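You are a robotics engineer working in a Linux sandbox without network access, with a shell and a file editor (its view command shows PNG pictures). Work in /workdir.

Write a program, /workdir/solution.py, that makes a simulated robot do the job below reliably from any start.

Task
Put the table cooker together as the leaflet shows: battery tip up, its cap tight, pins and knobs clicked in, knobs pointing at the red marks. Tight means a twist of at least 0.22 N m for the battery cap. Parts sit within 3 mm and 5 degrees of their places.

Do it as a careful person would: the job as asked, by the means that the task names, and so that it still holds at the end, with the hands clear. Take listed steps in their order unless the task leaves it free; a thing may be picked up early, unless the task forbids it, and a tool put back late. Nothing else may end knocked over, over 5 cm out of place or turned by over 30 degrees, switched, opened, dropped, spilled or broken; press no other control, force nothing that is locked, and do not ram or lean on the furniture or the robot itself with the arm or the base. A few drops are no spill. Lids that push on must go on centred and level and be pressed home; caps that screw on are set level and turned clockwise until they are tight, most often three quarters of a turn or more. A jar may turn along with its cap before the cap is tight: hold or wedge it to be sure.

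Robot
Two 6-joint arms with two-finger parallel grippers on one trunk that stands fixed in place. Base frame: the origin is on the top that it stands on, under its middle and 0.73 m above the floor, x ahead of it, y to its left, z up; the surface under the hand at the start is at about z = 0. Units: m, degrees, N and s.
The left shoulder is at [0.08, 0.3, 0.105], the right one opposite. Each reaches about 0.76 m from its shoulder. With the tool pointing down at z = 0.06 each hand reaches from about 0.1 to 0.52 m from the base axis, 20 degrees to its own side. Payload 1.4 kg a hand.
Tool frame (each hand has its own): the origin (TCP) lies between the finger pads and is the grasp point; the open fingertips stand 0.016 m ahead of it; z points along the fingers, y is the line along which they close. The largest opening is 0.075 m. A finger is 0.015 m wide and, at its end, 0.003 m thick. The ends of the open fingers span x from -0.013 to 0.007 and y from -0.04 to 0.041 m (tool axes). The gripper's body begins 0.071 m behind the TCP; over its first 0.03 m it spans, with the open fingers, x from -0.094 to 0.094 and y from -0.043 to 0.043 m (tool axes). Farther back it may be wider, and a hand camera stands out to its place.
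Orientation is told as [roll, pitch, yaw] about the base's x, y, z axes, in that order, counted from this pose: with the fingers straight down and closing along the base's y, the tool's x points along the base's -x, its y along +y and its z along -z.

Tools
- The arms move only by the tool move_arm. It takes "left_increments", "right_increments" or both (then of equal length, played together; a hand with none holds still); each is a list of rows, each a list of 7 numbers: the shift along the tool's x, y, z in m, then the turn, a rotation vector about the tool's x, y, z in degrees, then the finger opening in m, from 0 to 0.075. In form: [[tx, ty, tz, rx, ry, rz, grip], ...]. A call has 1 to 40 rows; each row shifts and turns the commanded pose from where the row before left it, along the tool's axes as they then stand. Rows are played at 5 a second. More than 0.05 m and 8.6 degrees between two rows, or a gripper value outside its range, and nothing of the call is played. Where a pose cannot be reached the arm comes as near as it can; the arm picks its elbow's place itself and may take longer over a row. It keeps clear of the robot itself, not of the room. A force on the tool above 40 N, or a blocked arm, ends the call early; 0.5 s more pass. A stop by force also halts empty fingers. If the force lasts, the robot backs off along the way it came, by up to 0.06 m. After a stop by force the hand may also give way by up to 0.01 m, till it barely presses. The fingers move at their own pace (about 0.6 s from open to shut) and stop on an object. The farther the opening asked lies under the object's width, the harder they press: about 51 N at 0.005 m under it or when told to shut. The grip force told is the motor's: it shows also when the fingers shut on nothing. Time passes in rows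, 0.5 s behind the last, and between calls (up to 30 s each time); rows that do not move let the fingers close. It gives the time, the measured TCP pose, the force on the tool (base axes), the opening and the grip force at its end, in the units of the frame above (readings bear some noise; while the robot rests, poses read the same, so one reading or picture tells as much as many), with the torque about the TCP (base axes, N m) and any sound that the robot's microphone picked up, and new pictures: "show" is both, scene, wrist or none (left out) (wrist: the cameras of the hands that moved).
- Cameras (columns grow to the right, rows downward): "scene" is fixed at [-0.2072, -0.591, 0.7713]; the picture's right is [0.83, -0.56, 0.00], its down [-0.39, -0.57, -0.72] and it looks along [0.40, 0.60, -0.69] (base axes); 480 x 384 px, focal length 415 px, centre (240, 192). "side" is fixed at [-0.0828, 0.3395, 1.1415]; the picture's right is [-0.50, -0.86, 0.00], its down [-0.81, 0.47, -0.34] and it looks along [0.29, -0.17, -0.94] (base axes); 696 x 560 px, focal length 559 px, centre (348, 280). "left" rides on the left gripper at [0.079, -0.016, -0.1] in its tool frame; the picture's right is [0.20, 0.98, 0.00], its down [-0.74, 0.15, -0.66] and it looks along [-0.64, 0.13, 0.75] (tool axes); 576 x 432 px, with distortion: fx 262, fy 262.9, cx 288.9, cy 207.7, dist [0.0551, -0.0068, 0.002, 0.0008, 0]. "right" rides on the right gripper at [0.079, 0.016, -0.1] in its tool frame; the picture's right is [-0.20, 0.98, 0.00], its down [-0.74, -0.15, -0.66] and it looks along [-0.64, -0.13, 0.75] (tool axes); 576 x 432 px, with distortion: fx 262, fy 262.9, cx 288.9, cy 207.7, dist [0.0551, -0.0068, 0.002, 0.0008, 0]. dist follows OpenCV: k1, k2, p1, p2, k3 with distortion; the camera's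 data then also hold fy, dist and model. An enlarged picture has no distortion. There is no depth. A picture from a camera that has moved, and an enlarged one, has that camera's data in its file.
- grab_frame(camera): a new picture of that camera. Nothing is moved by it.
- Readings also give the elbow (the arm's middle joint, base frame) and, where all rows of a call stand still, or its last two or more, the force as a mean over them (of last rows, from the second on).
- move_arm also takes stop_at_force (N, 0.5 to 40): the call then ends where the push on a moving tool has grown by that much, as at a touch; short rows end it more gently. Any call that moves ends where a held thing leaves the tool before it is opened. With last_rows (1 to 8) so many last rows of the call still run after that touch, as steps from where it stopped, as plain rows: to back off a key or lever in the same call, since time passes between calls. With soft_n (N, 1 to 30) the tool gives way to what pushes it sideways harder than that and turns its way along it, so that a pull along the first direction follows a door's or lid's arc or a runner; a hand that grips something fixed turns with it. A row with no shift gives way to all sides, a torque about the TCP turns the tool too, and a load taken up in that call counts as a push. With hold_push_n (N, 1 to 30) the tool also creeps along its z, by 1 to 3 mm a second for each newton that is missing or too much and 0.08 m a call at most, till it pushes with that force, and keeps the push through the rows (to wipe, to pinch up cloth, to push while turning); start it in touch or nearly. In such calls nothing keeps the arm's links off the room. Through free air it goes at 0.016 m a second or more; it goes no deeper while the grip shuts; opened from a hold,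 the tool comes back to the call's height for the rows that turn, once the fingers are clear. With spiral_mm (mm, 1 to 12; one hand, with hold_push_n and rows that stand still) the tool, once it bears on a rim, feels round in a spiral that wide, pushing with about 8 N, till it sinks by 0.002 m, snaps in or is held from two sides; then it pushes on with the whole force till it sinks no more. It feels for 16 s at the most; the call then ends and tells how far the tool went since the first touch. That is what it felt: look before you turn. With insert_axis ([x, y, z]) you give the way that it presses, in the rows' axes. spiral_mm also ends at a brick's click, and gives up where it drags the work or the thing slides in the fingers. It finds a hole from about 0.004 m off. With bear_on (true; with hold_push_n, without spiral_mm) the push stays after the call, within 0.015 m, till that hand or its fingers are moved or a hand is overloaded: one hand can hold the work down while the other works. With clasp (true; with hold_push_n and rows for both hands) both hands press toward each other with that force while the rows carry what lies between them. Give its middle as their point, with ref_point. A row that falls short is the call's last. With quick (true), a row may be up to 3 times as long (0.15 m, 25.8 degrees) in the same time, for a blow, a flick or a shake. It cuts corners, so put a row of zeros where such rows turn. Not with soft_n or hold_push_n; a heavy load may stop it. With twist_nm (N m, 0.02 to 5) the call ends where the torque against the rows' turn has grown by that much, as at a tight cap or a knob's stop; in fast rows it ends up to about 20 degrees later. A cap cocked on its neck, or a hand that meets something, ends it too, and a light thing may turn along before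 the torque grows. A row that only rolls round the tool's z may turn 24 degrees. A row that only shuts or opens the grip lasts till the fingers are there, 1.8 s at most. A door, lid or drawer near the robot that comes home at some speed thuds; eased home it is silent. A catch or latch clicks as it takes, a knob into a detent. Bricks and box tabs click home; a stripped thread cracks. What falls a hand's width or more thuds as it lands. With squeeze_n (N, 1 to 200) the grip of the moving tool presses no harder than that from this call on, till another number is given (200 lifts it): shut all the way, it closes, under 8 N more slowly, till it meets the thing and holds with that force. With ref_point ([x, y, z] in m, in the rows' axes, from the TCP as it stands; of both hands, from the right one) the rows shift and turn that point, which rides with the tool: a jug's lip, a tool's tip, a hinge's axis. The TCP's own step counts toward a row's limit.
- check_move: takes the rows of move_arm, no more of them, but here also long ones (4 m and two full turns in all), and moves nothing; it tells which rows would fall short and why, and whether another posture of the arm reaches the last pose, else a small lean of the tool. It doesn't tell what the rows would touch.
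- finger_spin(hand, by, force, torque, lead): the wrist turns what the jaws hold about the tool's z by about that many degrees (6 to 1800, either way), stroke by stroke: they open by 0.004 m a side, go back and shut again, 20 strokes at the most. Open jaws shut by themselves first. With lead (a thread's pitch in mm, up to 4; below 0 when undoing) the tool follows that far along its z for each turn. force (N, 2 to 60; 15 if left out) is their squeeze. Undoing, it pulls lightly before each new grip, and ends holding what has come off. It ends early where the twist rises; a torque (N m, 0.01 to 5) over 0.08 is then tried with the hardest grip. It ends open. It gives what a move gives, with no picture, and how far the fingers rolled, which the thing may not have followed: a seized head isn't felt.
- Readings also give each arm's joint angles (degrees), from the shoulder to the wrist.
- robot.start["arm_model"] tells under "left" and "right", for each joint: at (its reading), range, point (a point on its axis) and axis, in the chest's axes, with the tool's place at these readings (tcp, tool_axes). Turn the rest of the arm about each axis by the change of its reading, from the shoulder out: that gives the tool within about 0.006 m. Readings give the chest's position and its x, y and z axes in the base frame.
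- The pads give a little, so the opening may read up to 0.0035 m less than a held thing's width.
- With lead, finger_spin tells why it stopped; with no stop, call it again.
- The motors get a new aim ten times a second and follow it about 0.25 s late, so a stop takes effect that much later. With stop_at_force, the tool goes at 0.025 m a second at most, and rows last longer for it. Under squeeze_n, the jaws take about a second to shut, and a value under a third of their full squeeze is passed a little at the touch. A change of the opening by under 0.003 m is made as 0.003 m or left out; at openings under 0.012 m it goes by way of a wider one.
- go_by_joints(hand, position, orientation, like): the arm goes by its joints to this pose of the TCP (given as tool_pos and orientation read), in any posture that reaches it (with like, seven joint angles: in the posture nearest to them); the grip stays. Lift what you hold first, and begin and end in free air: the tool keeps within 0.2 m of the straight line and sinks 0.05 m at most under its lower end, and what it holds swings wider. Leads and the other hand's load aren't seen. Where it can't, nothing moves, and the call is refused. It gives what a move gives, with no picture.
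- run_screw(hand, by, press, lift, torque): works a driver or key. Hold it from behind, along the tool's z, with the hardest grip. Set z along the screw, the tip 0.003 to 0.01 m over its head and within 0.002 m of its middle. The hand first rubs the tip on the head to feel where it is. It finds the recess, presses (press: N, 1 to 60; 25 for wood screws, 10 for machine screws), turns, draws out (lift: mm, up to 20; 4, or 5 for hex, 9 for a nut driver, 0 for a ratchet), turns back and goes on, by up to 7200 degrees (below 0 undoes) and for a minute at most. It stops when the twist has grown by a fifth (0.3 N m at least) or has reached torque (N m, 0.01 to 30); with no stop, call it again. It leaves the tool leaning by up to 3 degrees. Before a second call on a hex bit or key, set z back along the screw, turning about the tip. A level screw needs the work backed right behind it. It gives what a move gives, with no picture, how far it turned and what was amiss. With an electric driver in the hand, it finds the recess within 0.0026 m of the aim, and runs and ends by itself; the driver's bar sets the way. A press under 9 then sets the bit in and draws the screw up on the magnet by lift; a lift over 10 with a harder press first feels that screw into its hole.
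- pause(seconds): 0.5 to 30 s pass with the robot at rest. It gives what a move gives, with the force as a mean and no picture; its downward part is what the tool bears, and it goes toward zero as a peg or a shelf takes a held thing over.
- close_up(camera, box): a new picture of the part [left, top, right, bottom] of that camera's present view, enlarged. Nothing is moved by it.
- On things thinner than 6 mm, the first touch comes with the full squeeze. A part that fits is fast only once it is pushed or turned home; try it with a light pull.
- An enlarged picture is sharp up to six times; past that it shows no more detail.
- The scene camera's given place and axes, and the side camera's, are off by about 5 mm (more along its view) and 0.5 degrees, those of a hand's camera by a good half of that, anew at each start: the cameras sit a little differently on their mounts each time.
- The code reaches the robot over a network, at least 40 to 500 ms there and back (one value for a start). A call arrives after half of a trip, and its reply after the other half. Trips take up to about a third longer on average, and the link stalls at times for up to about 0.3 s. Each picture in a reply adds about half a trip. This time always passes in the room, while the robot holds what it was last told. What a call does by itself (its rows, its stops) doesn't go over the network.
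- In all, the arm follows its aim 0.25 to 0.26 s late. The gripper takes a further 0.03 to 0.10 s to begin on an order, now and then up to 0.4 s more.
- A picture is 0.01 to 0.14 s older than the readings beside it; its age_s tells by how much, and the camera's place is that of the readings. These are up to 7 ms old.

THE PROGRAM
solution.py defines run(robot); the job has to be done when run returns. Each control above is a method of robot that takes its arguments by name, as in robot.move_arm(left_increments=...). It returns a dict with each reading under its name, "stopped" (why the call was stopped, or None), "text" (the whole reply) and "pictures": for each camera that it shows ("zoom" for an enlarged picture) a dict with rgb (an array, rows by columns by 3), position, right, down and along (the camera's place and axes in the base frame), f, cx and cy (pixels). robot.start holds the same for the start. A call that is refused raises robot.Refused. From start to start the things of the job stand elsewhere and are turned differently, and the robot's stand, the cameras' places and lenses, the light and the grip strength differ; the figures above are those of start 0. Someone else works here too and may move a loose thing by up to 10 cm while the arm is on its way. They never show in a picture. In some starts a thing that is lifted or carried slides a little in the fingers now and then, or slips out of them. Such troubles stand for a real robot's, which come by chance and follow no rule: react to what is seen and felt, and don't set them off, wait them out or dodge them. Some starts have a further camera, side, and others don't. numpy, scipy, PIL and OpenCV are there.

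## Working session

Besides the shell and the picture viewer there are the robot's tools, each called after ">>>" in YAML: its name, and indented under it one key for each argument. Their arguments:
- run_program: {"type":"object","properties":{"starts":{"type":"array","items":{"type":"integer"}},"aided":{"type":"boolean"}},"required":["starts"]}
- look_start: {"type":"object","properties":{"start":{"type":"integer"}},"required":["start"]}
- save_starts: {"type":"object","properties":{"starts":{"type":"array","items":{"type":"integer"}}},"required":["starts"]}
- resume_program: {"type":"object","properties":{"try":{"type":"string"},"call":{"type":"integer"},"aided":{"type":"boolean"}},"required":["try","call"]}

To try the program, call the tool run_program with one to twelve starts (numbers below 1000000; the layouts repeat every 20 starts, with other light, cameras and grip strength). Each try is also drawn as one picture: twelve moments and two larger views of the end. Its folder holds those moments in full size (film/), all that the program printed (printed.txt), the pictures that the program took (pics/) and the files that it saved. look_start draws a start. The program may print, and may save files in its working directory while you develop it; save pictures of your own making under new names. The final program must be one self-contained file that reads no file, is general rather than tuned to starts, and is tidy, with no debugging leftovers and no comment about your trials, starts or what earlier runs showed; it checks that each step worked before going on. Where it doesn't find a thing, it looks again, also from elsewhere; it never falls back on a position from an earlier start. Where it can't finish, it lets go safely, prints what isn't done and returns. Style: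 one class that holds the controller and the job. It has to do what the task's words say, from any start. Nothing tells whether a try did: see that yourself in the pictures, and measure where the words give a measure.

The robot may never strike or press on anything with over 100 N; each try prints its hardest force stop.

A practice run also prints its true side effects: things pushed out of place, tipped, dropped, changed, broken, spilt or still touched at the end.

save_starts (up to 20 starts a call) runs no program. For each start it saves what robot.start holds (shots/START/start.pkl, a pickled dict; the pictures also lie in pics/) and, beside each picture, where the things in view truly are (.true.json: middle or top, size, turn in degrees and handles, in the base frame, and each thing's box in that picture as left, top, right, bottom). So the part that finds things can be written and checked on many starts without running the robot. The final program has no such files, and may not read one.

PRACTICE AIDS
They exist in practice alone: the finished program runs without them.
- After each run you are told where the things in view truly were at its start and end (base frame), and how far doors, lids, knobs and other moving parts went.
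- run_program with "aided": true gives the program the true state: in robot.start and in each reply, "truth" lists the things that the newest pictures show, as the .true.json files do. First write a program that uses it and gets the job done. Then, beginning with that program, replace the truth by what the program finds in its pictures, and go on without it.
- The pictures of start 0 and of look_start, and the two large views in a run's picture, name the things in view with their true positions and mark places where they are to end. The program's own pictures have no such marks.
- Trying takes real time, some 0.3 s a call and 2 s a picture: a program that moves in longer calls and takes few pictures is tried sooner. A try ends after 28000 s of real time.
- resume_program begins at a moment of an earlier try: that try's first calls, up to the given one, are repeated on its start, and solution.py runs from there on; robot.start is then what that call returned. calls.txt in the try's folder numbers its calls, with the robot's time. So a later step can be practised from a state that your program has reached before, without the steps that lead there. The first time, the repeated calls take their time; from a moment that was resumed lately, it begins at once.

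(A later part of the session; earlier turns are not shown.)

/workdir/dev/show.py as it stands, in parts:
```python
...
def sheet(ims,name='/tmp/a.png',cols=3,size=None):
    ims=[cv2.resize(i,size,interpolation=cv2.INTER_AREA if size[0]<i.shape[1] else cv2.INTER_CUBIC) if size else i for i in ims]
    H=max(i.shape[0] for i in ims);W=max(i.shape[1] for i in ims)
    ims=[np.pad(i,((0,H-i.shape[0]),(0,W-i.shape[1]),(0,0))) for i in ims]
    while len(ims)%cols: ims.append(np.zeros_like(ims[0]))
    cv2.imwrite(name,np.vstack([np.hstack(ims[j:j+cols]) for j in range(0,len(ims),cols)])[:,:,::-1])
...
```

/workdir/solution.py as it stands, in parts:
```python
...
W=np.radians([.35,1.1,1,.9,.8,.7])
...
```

>>> run_program:
  starts: [16,13,2,8]

```text
start 16: the program ran to its end; ended at 419 s after 136 calls; force stops 0; side effects: none; picture: runs/010_start16/film.png
truly, at the start (base frame, m): table cooker middle [0.372, 0.34, 0.044], turned -89.0 degrees; drip pan middle [0.277, 0.102, 0.009], turned -89.0 degrees; burner head middle [0.078, 0.534, 0.01], turned 108.0 degrees; inner flame crown middle [0.655, 0.03, 0.011], turned 76.0 degrees; brass flame ring middle [0.355, 0.698, 0.006], turned -171.0 degrees; flame ring cover middle [0.47, 0.651, 0.006], turned -168.0 degrees; crown cover middle [0.568, -0.145, 0.007], turned -11.0 degrees; wind guard middle [0.491, 0.076, 0.011], turned -103.0 degrees; pot rest middle [0.445, 0.549, 0.032], turned -85.0 degrees; pot rest middle [0.407, 0.546, 0.032], turned -85.0 degrees; pot rest middle [0.369, 0.543, 0.032], turned -85.0 degrees; pot rest middle [0.331, 0.54, 0.032], turned -85.0 degrees; battery middle [0.378, -0.114, 0.031], turned 168.0 degrees; knob collar middle [0.116, -0.012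, 0.004], turned -51.0 degrees; knob collar middle [0.028, -0.118, 0.004], turned 86.0 degrees; spark plug middle [0.197, 0.496, 0.006], turned -33.0 degrees
truly, at the end (base frame, m): table cooker middle [0.372, 0.34, 0.044], turned -89.0 degrees; drip pan middle [0.277, 0.102, 0.009], turned -89.0 degrees; burner head middle [0.078, 0.534, 0.01], turned 108.0 degrees; inner flame crown middle [0.655, 0.03, 0.011], turned 76.0 degrees; brass flame ring middle [0.355, 0.698, 0.006], turned -171.0 degrees; flame ring cover middle [0.47, 0.651, 0.006], turned -168.0 degrees; crown cover middle [0.568, -0.145, 0.007], turned -11.0 degrees; wind guard middle [0.491, 0.076, 0.011], turned -103.0 degrees; pot rest middle [0.445, 0.549, 0.032], turned -85.0 degrees; pot rest middle [0.407, 0.546, 0.032], turned -85.0 degrees; pot rest middle [0.369, 0.543, 0.032], turned -85.0 degrees; pot rest middle [0.331, 0.54, 0.032], turned -85.0 degrees; battery middle [0.378, -0.114, 0.031], turned 168.0 degrees; knob collar middle [0.116, -0.012, 0.004], turned -51.0 degrees; knob collar middle [0.028, -0.118, 0.004], turned 86.0 degrees; spark plug middle [0.197, 0.496, 0.006], turned -33.0 degrees
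0.28  0.1   0.11 -0.01  0.02] SD [0.27 0.32 0.71 0.07 0.11 0.07 0.05 0.06 0.07]
left e12 MEAN [-0.3   0.7  -2.87  0.15  0.68 -0.16  0.35  0.11  0.1 ] SD [0.25 0.31 0.15 0.06 0.08 0.14 0.08 0.03 0.05]
left e8 MEAN [-0.3   0.58 -2.95  0.13  0.76 -0.24  0.43  0.08 -0.03] SD [0.44 0.21 0.62 0.03 0.08 0.14 0.11 0.06 0.06]
left e16 MEAN [-0.18  0.35 -3.15  0.1   0.71 -0.13  0.29  0.09 -0.04] SD [0.41 0.24 0.28 0.05 0.07 0.07 0.03 0.05 0.07]
left WIDTH [0.28 0.71 1.15 1.03 0.78 0.58] bias [-0.08 -0.19  0.17 -0.23 -0.29  0.01]
left b MEAN [-0.24 -0.01 -0.49  0.09  0.32 -0.09  0.18  0.15  0.01] SD [0.33 0.26 0.34 0.08 0.1  0.09 0.06 0.06 0.09]
left b12 MEAN [-0.46 -0.17 -0.25  0.03  0.26 -0.11  0.21  0.16 -0.03] SD [0.48 0.26 0.33 0.14 0.14 0.05 0.07 0.08 0.14]
left e12 MEAN [-0.48 -0.44  0.25  0.09  0.18 -0.2   0.23  0.31  0.01] SD [0.32 0.35 0.45 0.07 0.09 0.1  0.08 0.08 0.06]
left e8 MEAN [-0.65 -0.65  0.67  0.01  0.14 -0.27  0.29  0.3  -0.09] SD [0.24 0.53 0.25 0.15 0.13 0.06 0.06 0.05 0.12]
left e16 MEAN [-0.45 -0.45  0.14  0.09  0.3  -0.24  0.28  0.3  -0.07] SD [0.5  0.23 0.18 0.14 0.07 0.1  0.06 0.06 0.09]
right WIDTH [0.16 1.29 1.08 0.82 0.79 0.73] bias [-0.04 -0.16 -0.19  0.   -0.12  0.08]
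right b MEAN [-0.71  0.47 -1.72  0.14  0.18  0.21 -0.03  0.05  0.02] SD [0.3  0.63 1.2  0.11 0.11 0.15 0.12 0.04 0.04]
right b12 MEAN [-0.61  0.08 -1.63  0.08  0.15  0.22 -0.04  0.09  0.1 ] SD [0.56 0.48 0.62 0.11 0.07 0.19 0.13 0.08 0.03]
right e12 MEAN [-0.47  0.73 -3.33  0.26  0.45  0.24 -0.09  0.3   0.24] SD [0.5  0.81 0.3  0.14 0.07 0.13 0.08 0.04 0.05]
right e8 MEAN [-0.14  0.49 -3.45  0.21  0.5   0.19 -0.09  0.3   0.19] SD [0.44 0.75 0.26 0.13 0.06 0.07 0.08 0.04 0.06]
right e16 MEAN [-0.6   0.82 -2.86  0.3   0.41  0.17 -0.02  0.32  0.2 ] SD [0.51 0.48 0.34 0.08 0.07 0.15 0.06 0.08 0.05]
right WIDTH [0.51 0.4  0.99 0.77 0.88 0.84] bias [-0.4  -0.01  0.14 -0.1  -0.25 -0.25]
right b MEAN [-0.32 -0.31 -0.96  0.11  0.18  0.15  0.02  0.14  0.03] SD [0.39 0.39 0.31 0.17 0.17 0.04 0.11 0.06 0.14]
right b12 MEAN [-0.34 -0.    0.22  0.14  0.04 -0.06  0.13  0.11  0.08] SD [0.13 0.58 0.32 0.17 0.11 0.1  0.03 0.06 0.1 ]
right e12 MEAN [ 0.29  0.45  0.04  0.29  0.25 -0.15  0.08  0.27  0.13] SD [0.42 0.33 0.29 0.11 0.08 0.05 0.05 0.05 0.11]
right e8 MEAN [ 0.32  0.43  0.68  0.24  0.06 -0.19  0.07  0.23  0.14] SD [0.18 0.25 0.23 0.08 0.1  0.07 0.07 0.07 0.08]
right e16 MEAN [ 0.62  0.06  0.02  0.1   0.32 -0.2   0.11  0.22  0.02] SD [0.28 0.24 0.55 0.09 0.07 0.1  0.09 0.04 0.07]

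start 13: the program ran to its end; ended at 423 s after 136 calls; force stops 0; side effects: none; picture: runs/010_start13/film.png
truly, at the start (base frame, m): table cooker middle [0.366, 0.319, 0.044], turned -86.0 degrees; drip pan middle [0.296, 0.076, 0.009], turned -91.0 degrees; burner head middle [0.147, 0.479, 0.01], turned 52.0 degrees; inner flame crown middle [0.277, -0.052, 0.011], turned 115.0 degrees; brass flame ring middle [0.383, 0.651, 0.006], turned 112.0 degrees; flame ring cover middle [0.521, 0.691, 0.006], turned -26.0 degrees; crown cover middle [0.442, -0.068, 0.007], turned -53.0 degrees; wind guard middle [0.514, 0.064, 0.011], turned -99.0 degrees; pot rest middle [0.457, 0.568, 0.032], turned -81.0 degrees; pot rest middle [0.419, 0.563, 0.032], turned -81.0 degrees; pot rest middle [0.382, 0.557, 0.032], turned -81.0 degrees; pot rest middle [0.344, 0.551, 0.032], turned -81.0 degrees; battery middle [0.541, -0.186, 0.031], turned -124.0 degrees; knob collar middle [0.258, -0.177, 0.004], turned -98.0 degrees; knob collar middle [0.349, -0.07, 0.004], turned 70.0 degrees; spark plug middle [0.208, 0.641, 0.006], turned -119.0 degrees
truly, at the end (base frame, m): table cooker middle [0.366, 0.319, 0.044], turned -86.0 degrees; drip pan middle [0.296, 0.076, 0.009], turned -91.0 degrees; burner head middle [0.147, 0.479, 0.01], turned 52.0 degrees; inner flame crown middle [0.277, -0.052, 0.011], turned 115.0 degrees; brass flame ring middle [0.383, 0.651, 0.006], turned 112.0 degrees; flame ring cover middle [0.521, 0.691, 0.006], turned -26.0 degrees; crown cover middle [0.442, -0.068, 0.007], turned -53.0 degrees; wind guard middle [0.514, 0.064, 0.011], turned -99.0 degrees; pot rest middle [0.457, 0.568, 0.032], turned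 -81.0 degrees; pot rest middle [0.419, 0.563, 0.032], turned -81.0 degrees; pot rest middle [0.382, 0.557, 0.032], turned -81.0 degrees; pot rest middle [0.344, 0.551, 0.032], turned -81.0 degrees; battery middle [0.541, -0.186, 0.031], turned -124.0 degrees; knob collar middle [0.258, -0.177, 0.004], turned -98.0 degrees; knob collar middle [0.349, -0.07, 0.004], turned 70.0 degrees; spark plug middle [0.208, 0.641, 0.006], turned -119.0 degrees
0.26  0.1   0.17 -0.06  0.09] SD [0.82 0.69 1.   0.12 0.15 0.32 0.17 0.04 0.01]
left e12 MEAN [-0.22  0.94 -2.09  0.16  0.51 -0.13  0.29  0.04  0.12] SD [0.85 0.27 0.94 0.08 0.12 0.25 0.09 0.01 0.06]
left e8 MEAN [ 0.06  0.88 -2.85  0.15  0.62 -0.11  0.22  0.02  0.06] SD [0.52 0.54 0.48 0.08 0.11 0.04 0.11 0.02 0.07]
left e16 MEAN [-0.18  0.53 -2.85  0.1   0.62 -0.1   0.25  0.05  0.08] SD [0.5  0.58 0.74 0.09 0.12 0.14 0.08 0.06 0.06]
left WIDTH [0.45 0.48 1.01 0.64 0.7  0.76] bias [-0.26 -0.3   0.38 -0.28 -0.2  -0.1 ]
left b MEAN [-0.36  0.11  0.11  0.06  0.2  -0.14  0.25  0.11  0.02] SD [0.37 0.51 0.33 0.09 0.04 0.11 0.07 0.06 0.05]
left b12 MEAN [-0.04 -0.19  0.93  0.08 -0.1  -0.17  0.11  0.15  0.02] SD [0.51 0.27 0.37 0.14 0.07 0.1  0.1  0.08 0.17]
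left e12 MEAN [-0.04 -0.24  0.55  0.17  0.13 -0.24  0.19  0.26  0.01] SD [0.35 0.4  0.43 0.08 0.11 0.08 0.06 0.07 0.09]
left e8 MEAN [-0.19 -0.01  0.79  0.17  0.01 -0.21  0.2   0.22 -0.01] SD [0.66 0.61 0.39 0.24 0.1  0.07 0.06 0.04 0.15]
left e16 MEAN [-0.21 -0.45  0.8   0.08  0.21 -0.35  0.31  0.24 -0.08] SD [0.67 0.23 0.29 0.12 0.11 0.15 0.07 0.04 0.07]
right WIDTH [0.1  1.15 1.05 0.79 0.82 0.65] bias [-0.08 -0.3   0.26 -0.27 -0.2  -0.03]
right b MEAN [-0.57  0.09 -2.28  0.07  0.29  0.2  -0.01  0.07  0.11] SD [0.45 0.53 0.52 0.1  0.12 0.16 0.1  0.04 0.08]
right b12 MEAN [-1.01  0.32 -2.15  0.16  0.1   0.42 -0.14  0.14  0.1 ] SD [0.51 0.17 0.86 0.05 0.13 0.1  0.14 0.06 0.02]
right e12 MEAN [-0.19  0.51 -3.35  0.23  0.49  0.18 -0.08  0.32  0.17] SD [0.63 0.72 0.37 0.12 0.13 0.19 0.11 0.01 0.08]
right e8 MEAN [-0.44  0.77 -3.35  0.26  0.48  0.2  -0.06  0.26  0.18] SD [0.77 0.25 0.43 0.04 0.2  0.24 0.06 0.05 0.07]
right e16 MEAN [-0.64  0.58 -3.5   0.22  0.42  0.31 -0.11  0.23  0.14] SD [0.3  0.15 0.44 0.03 0.07 0.14 0.12 0.01 0.06]
right WIDTH [0.31 0.47 1.15 0.9  0.78 0.74] bias [-0.15 -0.11 -0.25  0.25 -0.28 -0.16]
right b MEAN [-0.48  0.01 -0.92  0.18  0.18  0.13  0.01  0.13  0.2 ] SD [0.15 0.28 0.52 0.14 0.14 0.12 0.08 0.09 0.12]
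right b12 MEAN [-0.24  0.18  0.12  0.13  0.2  -0.14  0.17  0.09  0.21] SD [0.43 0.36 0.42 0.12 0.18 0.15 0.19 0.04 0.09]
right e12 MEAN [ 0.23  0.45  0.08  0.2   0.3  -0.2   0.13  0.16  0.12] SD [0.44 0.41 0.79 0.1  0.2  0.2  0.13 0.06 0.06]
right e8 MEAN [ 0.44  0.57  0.88  0.18  0.08 -0.26  0.09  0.13  0.06] SD [0.48 0.31 0.54 0.08 0.08 0.16 0.12 0.08 0.12]
right e16 MEAN [ 0.76  0.06  0.2  -0.02  0.32 -0.25  0.14  0.09 -0.08] SD [0.35 0.14 0.52 0.07 0.08 0.14 0.09 0.05 0.1 ]

start 2: the program ran to its end; ended at 405 s after 136 calls; force stops 0; side effects: none; picture: runs/010_start2/film.png
truly, at the start (base frame, m): table cooker middle [0.336, 0.315, 0.044], turned -90.0 degrees; drip pan middle [0.153, 0.065, 0.009], turned 91.0 degrees; burner head middle [0.164, 0.585, 0.01], turned -53.0 degrees; inner flame crown middle [0.178, -0.212, 0.011], turned 147.0 degrees; brass flame ring middle [0.302, 0.687, 0.006], turned 112.0 degrees; flame ring cover middle [0.433, 0.644, 0.006], turned 99.0 degrees; crown cover middle [0.58, -0.164, 0.007], turned -138.0 degrees; wind guard middle [0.559, 0.062, 0.011], turned 165.0 degrees; pot rest middle [0.464, 0.515, 0.032], turned -90.0 degrees; pot rest middle [0.426, 0.516, 0.032], turned -90.0 degrees; pot rest middle [0.388, 0.516, 0.032], turned -90.0 degrees; pot rest middle [0.35, 0.516, 0.032], turned -90.0 degrees; battery middle [0.474, -0.078, 0.031], turned 123.0 degrees; knob collar middle [0.414, 0.059, 0.004], turned 110.0 degrees; knob collar middle [0.141, -0.128, 0.004], turned 126.0 degrees; spark plug middle [0.361, 0.623, 0.006], turned -12.0 degrees
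truly, at the end (base frame, m): table cooker middle [0.336, 0.315, 0.044], turned -90.0 degrees; drip pan middle [0.153, 0.065, 0.009], turned 91.0 degrees; burner head middle [0.164, 0.585, 0.01], turned -53.0 degrees; inner flame crown middle [0.178, -0.212, 0.011], turned 147.0 degrees; brass flame ring middle [0.302, 0.687, 0.006], turned 112.0 degrees; flame ring cover middle [0.433, 0.644, 0.006], turned 99.0 degrees; crown cover middle [0.58, -0.164, 0.007], turned -138.0 degrees; wind guard middle [0.559, 0.062, 0.011], turned 165.0 degrees; pot rest middle [0.464, 0.515, 0.032], turned -90.0 degrees; pot rest middle [0.426, 0.516, 0.032], turned -90.0 degrees; pot rest middle [0.388, 0.516, 0.032], turned -90.0 degrees; pot rest middle [0.35, 0.516, 0.032], turned -90.0 degrees; battery middle [0.474, -0.078, 0.031], turned 123.0 degrees; knob collar middle [0.414, 0.059, 0.004], turned 110.0 degrees; knob collar middle [0.141, -0.128, 0.004], turned 126.0 degrees; spark plug middle [0.361, 0.623, 0.006], turned -12.0 degrees
0.38  0.24 -0.04 -0.11  0.  ] SD [0.55 0.45 0.42 0.06 0.11 0.17 0.14 0.06 0.06]
left e12 MEAN [ 0.24  0.12 -3.21  0.07  0.7  -0.12  0.15  0.09  0.07] SD [0.42 0.38 0.67 0.05 0.11 0.09 0.06 0.05 0.09]
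left e8 MEAN [ 0.2  -0.06 -3.85  0.02  0.72 -0.01  0.07  0.04 -0.08] SD [0.44 0.11 1.31 0.05 0.09 0.34 0.28 0.05 0.06]
left e16 MEAN [-0.08 -0.43 -3.83 -0.01  0.77 -0.05  0.16  0.11 -0.07] SD [0.45 0.51 0.17 0.1  0.11 0.13 0.05 0.06 0.1 ]
left WIDTH [0.33 0.69 0.94 0.58 0.95 0.68] bias [ 0.17 -0.21 -0.07 -0.07 -0.06  0.21]
left b MEAN [ 0.02 -0.01 -0.79  0.11  0.35 -0.04  0.09  0.11 -0.01] SD [0.32 0.25 0.72 0.12 0.09 0.13 0.08 0.06 0.15]
left b12 MEAN [ 0.08 -0.33 -0.55 -0.08  0.34 -0.08  0.08 -0.02 -0.06] SD [0.59 0.77 0.76 0.12 0.18 0.18 0.07 0.09 0.08]
left e12 MEAN [-0.2  -0.8  -0.13  0.04  0.24 -0.16  0.11  0.31 -0.02] SD [0.37 0.57 0.39 0.2  0.14 0.12 0.06 0.06 0.14]
left e8 MEAN [-0.37 -1.09 -0.43 -0.03  0.17 -0.05 -0.01  0.33 -0.07] SD [0.37 0.53 0.78 0.17 0.16 0.17 0.22 0.03 0.1 ]
left e16 MEAN [ 0.07 -1.21  0.04 -0.02  0.44 -0.34  0.19  0.28 -0.14] SD [0.73 0.24 0.57 0.14 0.1  0.17 0.11 0.08 0.17]
right WIDTH [0.1  1.24 0.83 0.65 1.   0.93] bias [-0.12 -0.44  0.57 -0.31 -0.04 -0.2 ]
right b MEAN [-0.35  0.01 -1.42  0.03  0.24  0.04  0.08  0.03  0.01] SD [0.4  0.29 1.16 0.06 0.09 0.24 0.13 0.05 0.07]
right b12 MEAN [-0.19  0.22 -2.35  0.13  0.25  0.25 -0.15  0.21  0.13] SD [0.36 0.45 1.17 0.06 0.04 0.27 0.23 0.05 0.05]
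right e12 MEAN [ 0.07  0.17 -4.11  0.18  0.62  0.19 -0.11  0.4   0.3 ] SD [0.96 0.42 0.7  0.04 0.26 0.31 0.14 0.04 0.08]
right e8 MEAN [-0.52  0.23 -3.71  0.2   0.52  0.24 -0.04  0.34  0.28] SD [0.75 0.42 0.58 0.04 0.24 0.36 0.16 0.06 0.12]
right e16 MEAN [-0.8  -0.1  -3.64  0.16  0.4   0.4  -0.1   0.32  0.22] SD [0.39 0.46 0.79 0.07 0.07 0.16 0.07 0.06 0.1 ]
right WIDTH [0.42 0.56 1.02 0.77 0.92 0.84] bias [ 0.1  -0.27 -0.05  0.17 -0.22  0.09]
right b MEAN [-0.18 -0.05 -0.46  0.09  0.26 -0.03  0.11  0.11  0.19] SD [0.11 0.5  0.88 0.11 0.2  0.11 0.07 0.04 0.09]
right b12 MEAN [ 0.18 -0.24  0.    0.05  0.14 -0.07  0.08  0.18  0.09] SD [0.36 0.4  0.35 0.13 0.17 0.11 0.04 0.04 0.13]
right e12 MEAN [ 0.99  0.57  0.18  0.16  0.41 -0.31  0.08  0.23  0.12] SD [0.64 0.54 0.35 0.17 0.1  0.12 0.07 0.03 0.11]
right e8 MEAN [ 0.54  0.27  0.18  0.14  0.24 -0.19  0.06  0.22  0.2 ] SD [0.47 0.36 0.2  0.1  0.14 0.09 0.08 0.03 0.09]
right e16 MEAN [ 0.84 -0.2  -0.16 -0.01  0.28 -0.13  0.03  0.2  -0.03] SD [0.43 0.54 0.97 0.11 0.11 0.24 0.12 0.05 0.17]

start 8: the program ran to its end; ended at 454 s after 136 calls; force stops 0; side effects: none; picture: runs/010_start8/film.png
truly, at the start (base frame, m): table cooker middle [0.348, 0.117, 0.044], turned -87.0 degrees; drip pan middle [0.196, -0.142, 0.009], turned -90.0 degrees; burner head middle [0.206, 0.374, 0.01], turned 74.0 degrees; inner flame crown middle [0.482, -0.293, 0.011], turned -118.0 degrees; brass flame ring middle [0.326, 0.468, 0.006], turned -73.0 degrees; flame ring cover middle [0.461, 0.459, 0.006], turned -118.0 degrees; crown cover middle [0.539, -0.254, 0.007], turned -125.0 degrees; wind guard middle [0.554, -0.131, 0.011], turned 11.0 degrees; pot rest middle [0.48, 0.326, 0.032], turned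 -96.0 degrees; pot rest middle [0.443, 0.33, 0.032], turned -96.0 degrees; pot rest middle [0.405, 0.334, 0.032], turned -96.0 degrees; pot rest middle [0.367, 0.339, 0.032], turned -96.0 degrees; battery middle [0.461, -0.365, 0.031], turned 112.0 degrees; knob collar middle [0.231, -0.322, 0.004], turned -26.0 degrees; knob collar middle [0.369, -0.392, 0.004], turned -153.0 degrees; spark plug middle [0.374, 0.503, 0.006], turned -72.0 degrees
truly, at the end (base frame, m): table cooker middle [0.348, 0.117, 0.044], turned -87.0 degrees; drip pan middle [0.196, -0.142, 0.009], turned -90.0 degrees; burner head middle [0.206, 0.374, 0.01], turned 74.0 degrees; inner flame crown middle [0.482, -0.293, 0.011], turned -118.0 degrees; brass flame ring middle [0.326, 0.468, 0.006], turned -73.0 degrees; flame ring cover middle [0.461, 0.459, 0.006], turned -118.0 degrees; crown cover middle [0.539, -0.254, 0.007], turned -125.0 degrees; wind guard middle [0.554, -0.131, 0.011], turned 11.0 degrees; pot rest middle [0.48, 0.326, 0.032], turned -96.0 degrees; pot rest middle [0.443, 0.33, 0.032], turned -96.0 degrees; pot rest middle [0.405, 0.334, 0.032], turned -96.0 degrees; pot rest middle [0.367, 0.339, 0.032], turned -96.0 degrees; battery middle [0.461, -0.365, 0.031], turned 112.0 degrees; knob collar middle [0.231, -0.322, 0.004], turned -26.0 degrees; knob collar middle [0.369, -0.392, 0.004], turned -153.0 degrees; spark plug middle [0.374, 0.503, 0.006], turned -72.0 degrees
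0.27  0.12  0.14 -0.1   0.03] SD [0.13 0.46 0.9  0.1  0.18 0.08 0.12 0.07 0.06]
left e12 MEAN [-0.22  0.72 -3.25  0.09  0.78 -0.22  0.38 -0.03  0.11] SD [0.4  0.72 0.26 0.13 0.12 0.16 0.11 0.03 0.09]
left e8 MEAN [-0.3   1.02 -3.39  0.11  0.7  -0.08  0.28 -0.07  0.12] SD [0.48 0.56 0.37 0.13 0.05 0.06 0.07 0.07 0.07]
left e16 MEAN [-0.32  0.59 -3.39  0.06  0.68 -0.05  0.23 -0.03  0.11] SD [0.25 0.53 0.47 0.08 0.1  0.06 0.07 0.03 0.08]
left WIDTH [0.41 0.42 0.94 0.82 0.66 0.7 ] bias [-0.11 -0.04  0.05 -0.17 -0.2   0.02]
left b MEAN [-0.22 -0.21 -0.25  0.04  0.31 -0.15  0.2   0.13 -0.04] SD [0.28 0.26 0.36 0.06 0.12 0.05 0.04 0.05 0.04]
left b12 MEAN [-0.3  -0.07  0.53  0.03  0.09 -0.18  0.22  0.11 -0.03] SD [0.27 0.25 0.38 0.11 0.12 0.03 0.04 0.05 0.13]
left e12 MEAN [-0.08 -0.08  0.01  0.12  0.33 -0.22  0.25  0.16  0.02] SD [0.29 0.29 0.26 0.11 0.06 0.05 0.05 0.08 0.05]
left e8 MEAN [-0.27 -0.21  0.73  0.07  0.08 -0.24  0.25  0.2   0.05] SD [0.28 0.67 0.28 0.19 0.11 0.1  0.08 0.04 0.07]
left e16 MEAN [-0.29 -0.65  0.3  -0.05  0.31 -0.28  0.27  0.18 -0.07] SD [0.27 0.38 0.32 0.14 0.05 0.07 0.05 0.06 0.08]
right WIDTH [0.1  1.23 0.91 0.66 0.78 0.75] bias [-0.05 -0.07 -0.49  0.2  -0.07 -0.05]
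right b MEAN [-0.67 -0.07 -1.24  0.01  0.09  0.2  -0.01 -0.02  0.01] SD [0.38 0.32 0.53 0.03 0.09 0.15 0.1  0.08 0.05]
right b12 MEAN [-0.63  0.3  -2.13  0.13  0.17  0.3  -0.12  0.13  0.15] SD [0.47 0.37 1.08 0.08 0.16 0.23 0.17 0.06 0.04]
right e12 MEAN [-0.47  1.05 -3.31  0.31  0.5   0.16 -0.04  0.28  0.25] SD [0.49 0.43 0.35 0.05 0.13 0.12 0.06 0.07 0.06]
right e8 MEAN [-0.24  0.97 -3.55  0.25  0.53  0.16 -0.08  0.2   0.19] SD [0.51 0.49 0.48 0.04 0.15 0.21 0.09 0.04 0.02]
right e16 MEAN [-0.4   0.8  -3.78  0.24  0.49  0.28 -0.14  0.23  0.18] SD [0.31 0.38 0.26 0.06 0.06 0.1  0.04 0.02 0.06]
right WIDTH [0.3  0.44 1.03 0.75 0.67 0.65] bias [-0.39  0.01 -0.14 -0.02 -0.32 -0.42]
right b MEAN [-0.56  0.01 -0.86  0.2   0.23  0.09  0.07  0.15  0.22] SD [0.34 0.4  0.48 0.11 0.14 0.12 0.03 0.04 0.07]
right b12 MEAN [ 0.    0.26  0.06  0.13  0.23 -0.15  0.14  0.1   0.17] SD [0.25 0.29 0.29 0.1  0.12 0.04 0.03 0.04 0.09]
right e12 MEAN [ 0.19  0.57 -0.08  0.24  0.34 -0.18  0.11  0.18  0.24] SD [0.22 0.43 0.33 0.11 0.11 0.07 0.09 0.05 0.11]
right e8 MEAN [ 0.4   0.75  0.44  0.21  0.17 -0.22  0.05  0.14  0.21] SD [0.18 0.3  0.3  0.06 0.09 0.1  0.07 0.01 0.04]
right e16 MEAN [ 0.58  0.74 -0.14  0.2   0.31 -0.17  0.01  0.13  0.06] SD [0.24 0.19 0.22 0.09 0.09 0.09 0.09 0.06 0.1 ]
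```

```bash
cd /workdir; cat runs/01[0-3]_start*/printed.txt | cut -c1-200
```

```text
left WIDTH [0.17 1.32 1.12 0.72 0.71 0.72] bias [-0.2   0.05 -0.54  0.32 -0.09 -0.12]
left b MEAN [-0.9   0.29 -2.   -0.    0.2   0.23  0.04 -0.02  0.04] SD [0.54 0.16 0.57 0.05 0.08 0.2  0.18 0.08 0.13]
left b12 MEAN [-0.88  0.59 -1.74  0.03  0.26  0.1   0.17 -0.06  0.09] SD [0.82 0.69 1.   0.12 0.15 0.32 0.17 0.04 0.01]
left e12 MEAN [-0.22  0.94 -2.09  0.16  0.51 -0.13  0.29  0.04  0.12] SD [0.85 0.27 0.94 0.08 0.12 0.25 0.09 0.01 0.06]
left e8 MEAN [ 0.06  0.88 -2.85  0.15  0.62 -0.11  0.22  0.02  0.06] SD [0.52 0.54 0.48 0.08 0.11 0.04 0.11 0.02 0.07]
left e16 MEAN [-0.18  0.53 -2.85  0.1   0.62 -0.1   0.25  0.05  0.08] SD [0.5  0.58 0.74 0.09 0.12 0.14 0.08 0.06 0.06]
left WIDTH [0.45 0.48 1.01 0.64 0.7  0.76] bias [-0.26 -0.3   0.38 -0.28 -0.2  -0.1 ]
left b MEAN [-0.36  0.11  0.11  0.06  0.2  -0.14  0.25  0.11  0.02] SD [0.37 0.51 0.33 0.09 0.04 0.11 0.07 0.06 0.05]
left b12 MEAN [-0.04 -0.19  0.93  0.08 -0.1  -0.17  0.11  0.15  0.02] SD [0.51 0.27 0.37 0.14 0.07 0.1  0.1  0.08 0.17]
left e12 MEAN [-0.04 -0.24  0.55  0.17  0.13 -0.24  0.19  0.26  0.01] SD [0.35 0.4  0.43 0.08 0.11 0.08 0.06 0.07 0.09]
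left e8 MEAN [-0.19 -0.01  0.79  0.17  0.01 -0.21  0.2   0.22 -0.01] SD [0.66 0.61 0.39 0.24 0.1  0.07 0.06 0.04 0.15]
left e16 MEAN [-0.21 -0.45  0.8   0.08  0.21 -0.35  0.31  0.24 -0.08] SD [0.67 0.23 0.29 0.12 0.11 0.15 0.07 0.04 0.07]
right WIDTH [0.1  1.15 1.05 0.79 0.82 0.65] bias [-0.08 -0.3   0.26 -0.27 -0.2  -0.03]
right b MEAN [-0.57  0.09 -2.28  0.07  0.29  0.2  -0.01  0.07  0.11] SD [0.45 0.53 0.52 0.1  0.12 0.16 0.1  0.04 0.08]
right b12 MEAN [-1.01  0.32 -2.15  0.16  0.1   0.42 -0.14  0.14  0.1 ] SD [0.51 0.17 0.86 0.05 0.13 0.1  0.14 0.06 0.02]
right e12 MEAN [-0.19  0.51 -3.35  0.23  0.49  0.18 -0.08  0.32  0.17] SD [0.63 0.72 0.37 0.12 0.13 0.19 0.11 0.01 0.08]
right e8 MEAN [-0.44  0.77 -3.35  0.26  0.48  0.2  -0.06  0.26  0.18] SD [0.77 0.25 0.43 0.04 0.2  0.24 0.06 0.05 0.07]
right e16 MEAN [-0.64  0.58 -3.5   0.22  0.42  0.31 -0.11  0.23  0.14] SD [0.3  0.15 0.44 0.03 0.07 0.14 0.12 0.01 0.06]
right WIDTH [0.31 0.47 1.15 0.9  0.78 0.74] bias [-0.15 -0.11 -0.25  0.25 -0.28 -0.16]
right b MEAN [-0.48  0.01 -0.92  0.18  0.18  0.13  0.01  0.13  0.2 ] SD [0.15 0.28 0.52 0.14 0.14 0.12 0.08 0.09 0.12]
right b12 MEAN [-0.24  0.18  0.12  0.13  0.2  -0.14  0.17  0.09  0.21] SD [0.43 0.36 0.42 0.12 0.18 0.15 0.19 0.04 0.09]
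right e12 MEAN [ 0.23  0.45  0.08  0.2   0.3  -0.2   0.13  0.16  0.12] SD [0.44 0.41 0.79 0.1  0.2  0.2  0.13 0.06 0.06]
right e8 MEAN [ 0.44  0.57  0.88  0.18  0.08 -0.26  0.09  0.13  0.06] SD [0.48 0.31 0.54 0.08 0.08 0.16 0.12 0.08 0.12]
right e16 MEAN [ 0.76  0.06  0.2  -0.02  0.32 -0.25  0.14  0.09 -0.08] SD [0.35 0.14 0.52 0.07 0.08 0.14 0.09 0.05 0.1 ]
left WIDTH [0.09 1.08 0.76 0.72 0.93 0.59] bias [-0.13 -0.1  -0.15 -0.01 -0.21 -0.1 ]
left b MEAN [-0.6   0.27 -1.16  0.02  0.13  0.13  0.05  0.01  0.06] SD [0.33 0.25 0.71 0.05 0.04 0.16 0.13 0.04 0.1 ]
left b12 MEAN [-0.52  0.65 -1.86  0.08  0.28  0.1   0.11 -0.01  0.02] SD [0.27 0.32 0.71 0.07 0.11 0.07 0.05 0.06 0.07]
left e12 MEAN [-0.3   0.7  -2.87  0.15  0.68 -0.16  0.35  0.11  0.1 ] SD [0.25 0.31 0.15 0.06 0.08 0.14 0.08 0.03 0.05]
left e8 MEAN [-0.3   0.58 -2.95  0.13  0.76 -0.24  0.43  0.08 -0.03] SD [0.44 0.21 0.62 0.03 0.08 0.14 0.11 0.06 0.06]
left e16 MEAN [-0.18  0.35 -3.15  0.1   0.71 -0.13  0.29  0.09 -0.04] SD [0.41 0.24 0.28 0.05 0.07 0.07 0.03 0.05 0.07]
left WIDTH [0.28 0.71 1.15 1.03 0.78 0.58] bias [-0.08 -0.19  0.17 -0.23 -0.29  0.01]
left b MEAN [-0.24 -0.01 -0.49  0.09  0.32 -0.09  0.18  0.15  0.01] SD [0.33 0.26 0.34 0.08 0.1  0.09 0.06 0.06 0.09]
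left b12 MEAN [-0.46 -0.17 -0.25  0.03  0.26 -0.11  0.21  0.16 -0.03] SD [0.48 0.26 0.33 0.14 0.14 0.05 0.07 0.08 0.14]
left e12 MEAN [-0.48 -0.44  0.25  0.09  0.18 -0.2   0.23  0.31  0.01] SD [0.32 0.35 0.45 0.07 0.09 0.1  0.08 0.08 0.06]
left e8 MEAN [-0.65 -0.65  0.67  0.01  0.14 -0.27  0.29  0.3  -0.09] SD [0.24 0.53 0.25 0.15 0.13 0.06 0.06 0.05 0.12]
left e16 MEAN [-0.45 -0.45  0.14  0.09  0.3  -0.24  0.28  0.3  -0.07] SD [0.5  0.23 0.18 0.14 0.07 0.1  0.06 0.06 0.09]
right WIDTH [0.16 1.29 1.08 0.82 0.79 0.73] bias [-0.04 -0.16 -0.19  0.   -0.12  0.08]
right b MEAN [-0.71  0.47 -1.72  0.14  0.18  0.21 -0.03  0.05  0.02] SD [0.3  0.63 1.2  0.11 0.11 0.15 0.12 0.04 0.04]
right b12 MEAN [-0.61  0.08 -1.63  0.08  0.15  0.22 -0.04  0.09  0.1 ] SD [0.56 0.48 0.62 0.11 0.07 0.19 0.13 0.08 0.03]
right e12 MEAN [-0.47  0.73 -3.33  0.26  0.45  0.24 -0.09  0.3   0.24] SD [0.5  0.81 0.3  0.14 0.07 0.13 0.08 0.04 0.05]
right e8 MEAN [-0.14  0.49 -3.45  0.21  0.5   0.19 -0.09  0.3   0.19] SD [0.44 0.75 0.26 0.13 0.06 0.07 0.08 0.04 0.06]
right e16 MEAN [-0.6   0.82 -2.86  0.3   0.41  0.17 -0.02  0.32  0.2 ] SD [0.51 0.48 0.34 0.08 0.07 0.15 0.06 0.08 0.05]
right WIDTH [0.51 0.4  0.99 0.77 0.88 0.84] bias [-0.4  -0.01  0.14 -0.1  -0.25 -0.25]
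right b MEAN [-0.32 -0.31 -0.96  0.11  0.18  0.15  0.02  0.14  0.03] SD [0.39 0.39 0.31 0.17 0.17 0.04 0.11 0.06 0.14]
right b12 MEAN [-0.34 -0.    0.22  0.14  0.04 -0.06  0.13  0.11  0.08] SD [0.13 0.58 0.32 0.17 0.11 0.1  0.03 0.06 0.1 ]
right e12 MEAN [ 0.29  0.45  0.04  0.29  0.25 -0.15  0.08  0.27  0.13] SD [0.42 0.33 0.29 0.11 0.08 0.05 0.05 0.05 0.11]
right e8 MEAN [ 0.32  0.43  0.68  0.24  0.06 -0.19  0.07  0.23  0.14] SD [0.18 0.25 0.23 0.08 0.1  0.07 0.07 0.07 0.08]
right e16 MEAN [ 0.62  0.06  0.02  0.1   0.32 -0.2   0.11  0.22  0.02] SD [0.28 0.24 0.55 0.09 0.07 0.1  0.09 0.04 0.07]
left WIDTH [0.09 1.16 0.83 0.53 0.89 0.61] bias [-0.02 -0.54  0.44 -0.24 -0.21 -0.07]
left b MEAN [-0.54  0.31 -2.3   0.01  0.22  0.28 -0.07 -0.05 -0.01] SD [0.27 0.25 0.81 0.05 0.08 0.12 0.14 0.04 0.09]
left b12 MEAN [-0.44  0.45 -3.1   0.    0.38  0.24 -0.04 -0.11  0.  ] SD [0.55 0.45 0.42 0.06 0.11 0.17 0.14 0.06 0.06]
left e12 MEAN [ 0.24  0.12 -3.21  0.07  0.7  -0.12  0.15  0.09  0.07] SD [0.42 0.38 0.67 0.05 0.11 0.09 0.06 0.05 0.09]
left e8 MEAN [ 0.2  -0.06 -3.85  0.02  0.72 -0.01  0.07  0.04 -0.08] SD [0.44 0.11 1.31 0.05 0.09 0.34 0.28 0.05 0.06]
left e16 MEAN [-0.08 -0.43 -3.83 -0.01  0.77 -0.05  0.16  0.11 -0.07] SD [0.45 0.51 0.17 0.1  0.11 0.13 0.05 0.06 0.1 ]
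left WIDTH [0.33 0.69 0.94 0.58 0.95 0.68] bias [ 0.17 -0.21 -0.07 -0.07 -0.06  0.21]
left b MEAN [ 0.02 -0.01 -0.79  0.11  0.35 -0.04  0.09  0.11 -0.01] SD [0.32 0.25 0.72 0.12 0.09 0.13 0.08 0.06 0.15]
left b12 MEAN [ 0.08 -0.33 -0.55 -0.08  0.34 -0.08  0.08 -0.02 -0.06] SD [0.59 0.77 0.76 0.12 0.18 0.18 0.07 0.09 0.08]
left e12 MEAN [-0.2  -0.8  -0.13  0.04  0.24 -0.16  0.11  0.31 -0.02] SD [0.37 0.57 0.39 0.2  0.14 0.12 0.06 0.06 0.14]
left e8 MEAN [-0.37 -1.09 -0.43 -0.03  0.17 -0.05 -0.01  0.33 -0.07] SD [0.37 0.53 0.78 0.17 0.16 0.17 0.22 0.03 0.1 ]
left e16 MEAN [ 0.07 -1.21  0.04 -0.02  0.44 -0.34  0.19  0.28 -0.14] SD [0.73 0.24 0.57 0.14 0.1  0.17 0.11 0.08 0.17]
right WIDTH [0.1  1.24 0.83 0.65 1.   0.93] bias [-0.12 -0.44  0.57 -0.31 -0.04 -0.2 ]
right b MEAN [-0.35  0.01 -1.42  0.03  0.24  0.04  0.08  0.03  0.01] SD [0.4  0.29 1.16 0.06 0.09 0.24 0.13 0.05 0.07]
right b12 MEAN [-0.19  0.22 -2.35  0.13  0.25  0.25 -0.15  0.21  0.13] SD [0.36 0.45 1.17 0.06 0.04 0.27 0.23 0.05 0.05]
right e12 MEAN [ 0.07  0.17 -4.11  0.18  0.62  0.19 -0.11  0.4   0.3 ] SD [0.96 0.42 0.7  0.04 0.26 0.31 0.14 0.04 0.08]
right e8 MEAN [-0.52  0.23 -3.71  0.2   0.52  0.24 -0.04  0.34  0.28] SD [0.75 0.42 0.58 0.04 0.24 0.36 0.16 0.06 0.12]
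right e16 MEAN [-0.8  -0.1  -3.64  0.16  0.4   0.4  -0.1   0.32  0.22] SD [0.39 0.46 0.79 0.07 0.07 0.16 0.07 0.06 0.1 ]
right WIDTH [0.42 0.56 1.02 0.77 0.92 0.84] bias [ 0.1  -0.27 -0.05  0.17 -0.22  0.09]
right b MEAN [-0.18 -0.05 -0.46  0.09  0.26 -0.03  0.11  0.11  0.19] SD [0.11 0.5  0.88 0.11 0.2  0.11 0.07 0.04 0.09]
right b12 MEAN [ 0.18 -0.24  0.    0.05  0.14 -0.07  0.08  0.18  0.09] SD [0.36 0.4  0.35 0.13 0.17 0.11 0.04 0.04 0.13]
right e12 MEAN [ 0.99  0.57  0.18  0.16  0.41 -0.31  0.08  0.23  0.12] SD [0.64 0.54 0.35 0.17 0.1  0.12 0.07 0.03 0.11]
right e8 MEAN [ 0.54  0.27  0.18  0.14  0.24 -0.19  0.06  0.22  0.2 ] SD [0.47 0.36 0.2  0.1  0.14 0.09 0.08 0.03 0.09]
right e16 MEAN [ 0.84 -0.2  -0.16 -0.01  0.28 -0.13  0.03  0.2  -0.03] SD [0.43 0.54 0.97 0.11 0.11 0.24 0.12 0.05 0.17]
left WIDTH [0.18 1.08 0.96 0.82 0.65 0.8 ] bias [-0.03  0.01 -0.41  0.21 -0.04 -0.07]
left b MEAN [-0.42 -0.31 -1.62 -0.04  0.26  0.06  0.06  0.05  0.02] SD [0.31 0.42 0.76 0.07 0.09 0.2  0.11 0.01 0.06]
left b12 MEAN [-0.72  0.61 -1.88  0.03  0.27  0.12  0.14 -0.1   0.03] SD [0.13 0.46 0.9  0.1  0.18 0.08 0.12 0.07 0.06]
left e12 MEAN [-0.22  0.72 -3.25  0.09  0.78 -0.22  0.38 -0.03  0.11] SD [0.4  0.72 0.26 0.13 0.12 0.16 0.11 0.03 0.09]
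left e8 MEAN [-0.3   1.02 -3.39  0.11  0.7  -0.08  0.28 -0.07  0.12] SD [0.48 0.56 0.37 0.13 0.05 0.06 0.07 0.07 0.07]
left e16 MEAN [-0.32  0.59 -3.39  0.06  0.68 -0.05  0.23 -0.03  0.11] SD [0.25 0.53 0.47 0.08 0.1  0.06 0.07 0.03 0.08]
left WIDTH [0.41 0.42 0.94 0.82 0.66 0.7 ] bias [-0.11 -0.04  0.05 -0.17 -0.2   0.02]
left b MEAN [-0.22 -0.21 -0.25  0.04  0.31 -0.15  0.2   0.13 -0.04] SD [0.28 0.26 0.36 0.06 0.12 0.05 0.04 0.05 0.04]
left b12 MEAN [-0.3  -0.07  0.53  0.03  0.09 -0.18  0.22  0.11 -0.03] SD [0.27 0.25 0.38 0.11 0.12 0.03 0.04 0.05 0.13]
left e12 MEAN [-0.08 -0.08  0.01  0.12  0.33 -0.22  0.25  0.16  0.02] SD [0.29 0.29 0.26 0.11 0.06 0.05 0.05 0.08 0.05]
left e8 MEAN [-0.27 -0.21  0.73  0.07  0.08 -0.24  0.25  0.2   0.05] SD [0.28 0.67 0.28 0.19 0.11 0.1  0.08 0.04 0.07]
left e16 MEAN [-0.29 -0.65  0.3  -0.05  0.31 -0.28  0.27  0.18 -0.07] SD [0.27 0.38 0.32 0.14 0.05 0.07 0.05 0.06 0.08]
right WIDTH [0.1  1.23 0.91 0.66 0.78 0.75] bias [-0.05 -0.07 -0.49  0.2  -0.07 -0.05]
right b MEAN [-0.67 -0.07 -1.24  0.01  0.09  0.2  -0.01 -0.02  0.01] SD [0.38 0.32 0.53 0.03 0.09 0.15 0.1  0.08 0.05]
right b12 MEAN [-0.63  0.3  -2.13  0.13  0.17  0.3  -0.12  0.13  0.15] SD [0.47 0.37 1.08 0.08 0.16 0.23 0.17 0.06 0.04]
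right e12 MEAN [-0.47  1.05 -3.31  0.31  0.5   0.16 -0.04  0.28  0.25] SD [0.49 0.43 0.35 0.05 0.13 0.12 0.06 0.07 0.06]
right e8 MEAN [-0.24  0.97 -3.55  0.25  0.53  0.16 -0.08  0.2   0.19] SD [0.51 0.49 0.48 0.04 0.15 0.21 0.09 0.04 0.02]
right e16 MEAN [-0.4   0.8  -3.78  0.24  0.49  0.28 -0.14  0.23  0.18] SD [0.31 0.38 0.26 0.06 0.06 0.1  0.04 0.02 0.06]
right WIDTH [0.3  0.44 1.03 0.75 0.67 0.65] bias [-0.39  0.01 -0.14 -0.02 -0.32 -0.42]
right b MEAN [-0.56  0.01 -0.86  0.2   0.23  0.09  0.07  0.15  0.22] SD [0.34 0.4  0.48 0.11 0.14 0.12 0.03 0.04 0.07]
right b12 MEAN [ 0.    0.26  0.06  0.13  0.23 -0.15  0.14  0.1   0.17] SD [0.25 0.29 0.29 0.1  0.12 0.04 0.03 0.04 0.09]
right e12 MEAN [ 0.19  0.57 -0.08  0.24  0.34 -0.18  0.11  0.18  0.24] SD [0.22 0.43 0.33 0.11 0.11 0.07 0.09 0.05 0.11]
right e8 MEAN [ 0.4   0.75  0.44  0.21  0.17 -0.22  0.05  0.14  0.21] SD [0.18 0.3  0.3  0.06 0.09 0.1  0.07 0.01 0.04]
right e16 MEAN [ 0.58  0.74 -0.14  0.2   0.31 -0.17  0.01  0.13  0.06] SD [0.24 0.19 0.22 0.09 0.09 0.09 0.09 0.06 0.1 ]
```

```bash
cd /workdir
cd dev; python -c "
from show import *;import pickle
L=pickle.load(open('../runs/006_start13/log.pkl','rb'))
O=[l for l in L if l['tag']=='own'];print([(l['h'],l['r'][l['h']+'_opening'],l['pic'].get('box')) for l in O])
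g=lambda a:(255*(a/255.)**.55).astype(np.uint8)
sheet([g(O[i]['pic']['rgb']) for i in (8,9,10,11,13,14,15,7,6)],'/tmp/a.png',3)
"
```

```text
[('right', 0.0751, None), ('right', 0.0751, [np.float64(165.78968957341561), np.float64(106.04865944483208), np.float64(409.7167938442453), np.float64(288.9939876479543)]), ('right', 0.05, None), ('right', 0.05, [np.float64(165.78968957341561), np.float64(106.04865944483197), np.float64(409.7167938442453), np.float64(288.9939876479542)]), ('right', 0.025, None), ('right', 0.025, [np.float64(165.78968957341573), np.float64(106.04865944483197), np.float64(409.7167938442454), np.float64(288.9939876479542)]), ('right', 0.0, None), ('right', 0.0, [np.float64(165.78968957341573), np.float64(106.04865944483208), np.float64(409.7167938442454), np.float64(288.9939876479543)]), ('left', 0.0751, None), ('left', 0.0751, [np.float64(165.75600371106162), np.float64(103.59199601448623), np.float64(411.49230825252135), np.float64(287.89422442058105)]), ('left', 0.05, None), ('left', 0.05, [np.float64(165.7560037110615), np.float64(103.59199601448611), np.float64(411.49230825252135), np.float64(287.89422442058105)]), ('left', 0.025, None), ('left', 0.025, [np.float64(165.75600371106174), np.float64(103.59199601448621), np.float64(411.49230825252147), np.float64(287.89422442058105)]), ('left', 0.0, None), ('left', 0.0, [np.float64(165.75600371106174), np.float64(103.59199601448628), np.float64(411.49230825252147), np.float64(287.89422442058105)])]
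```

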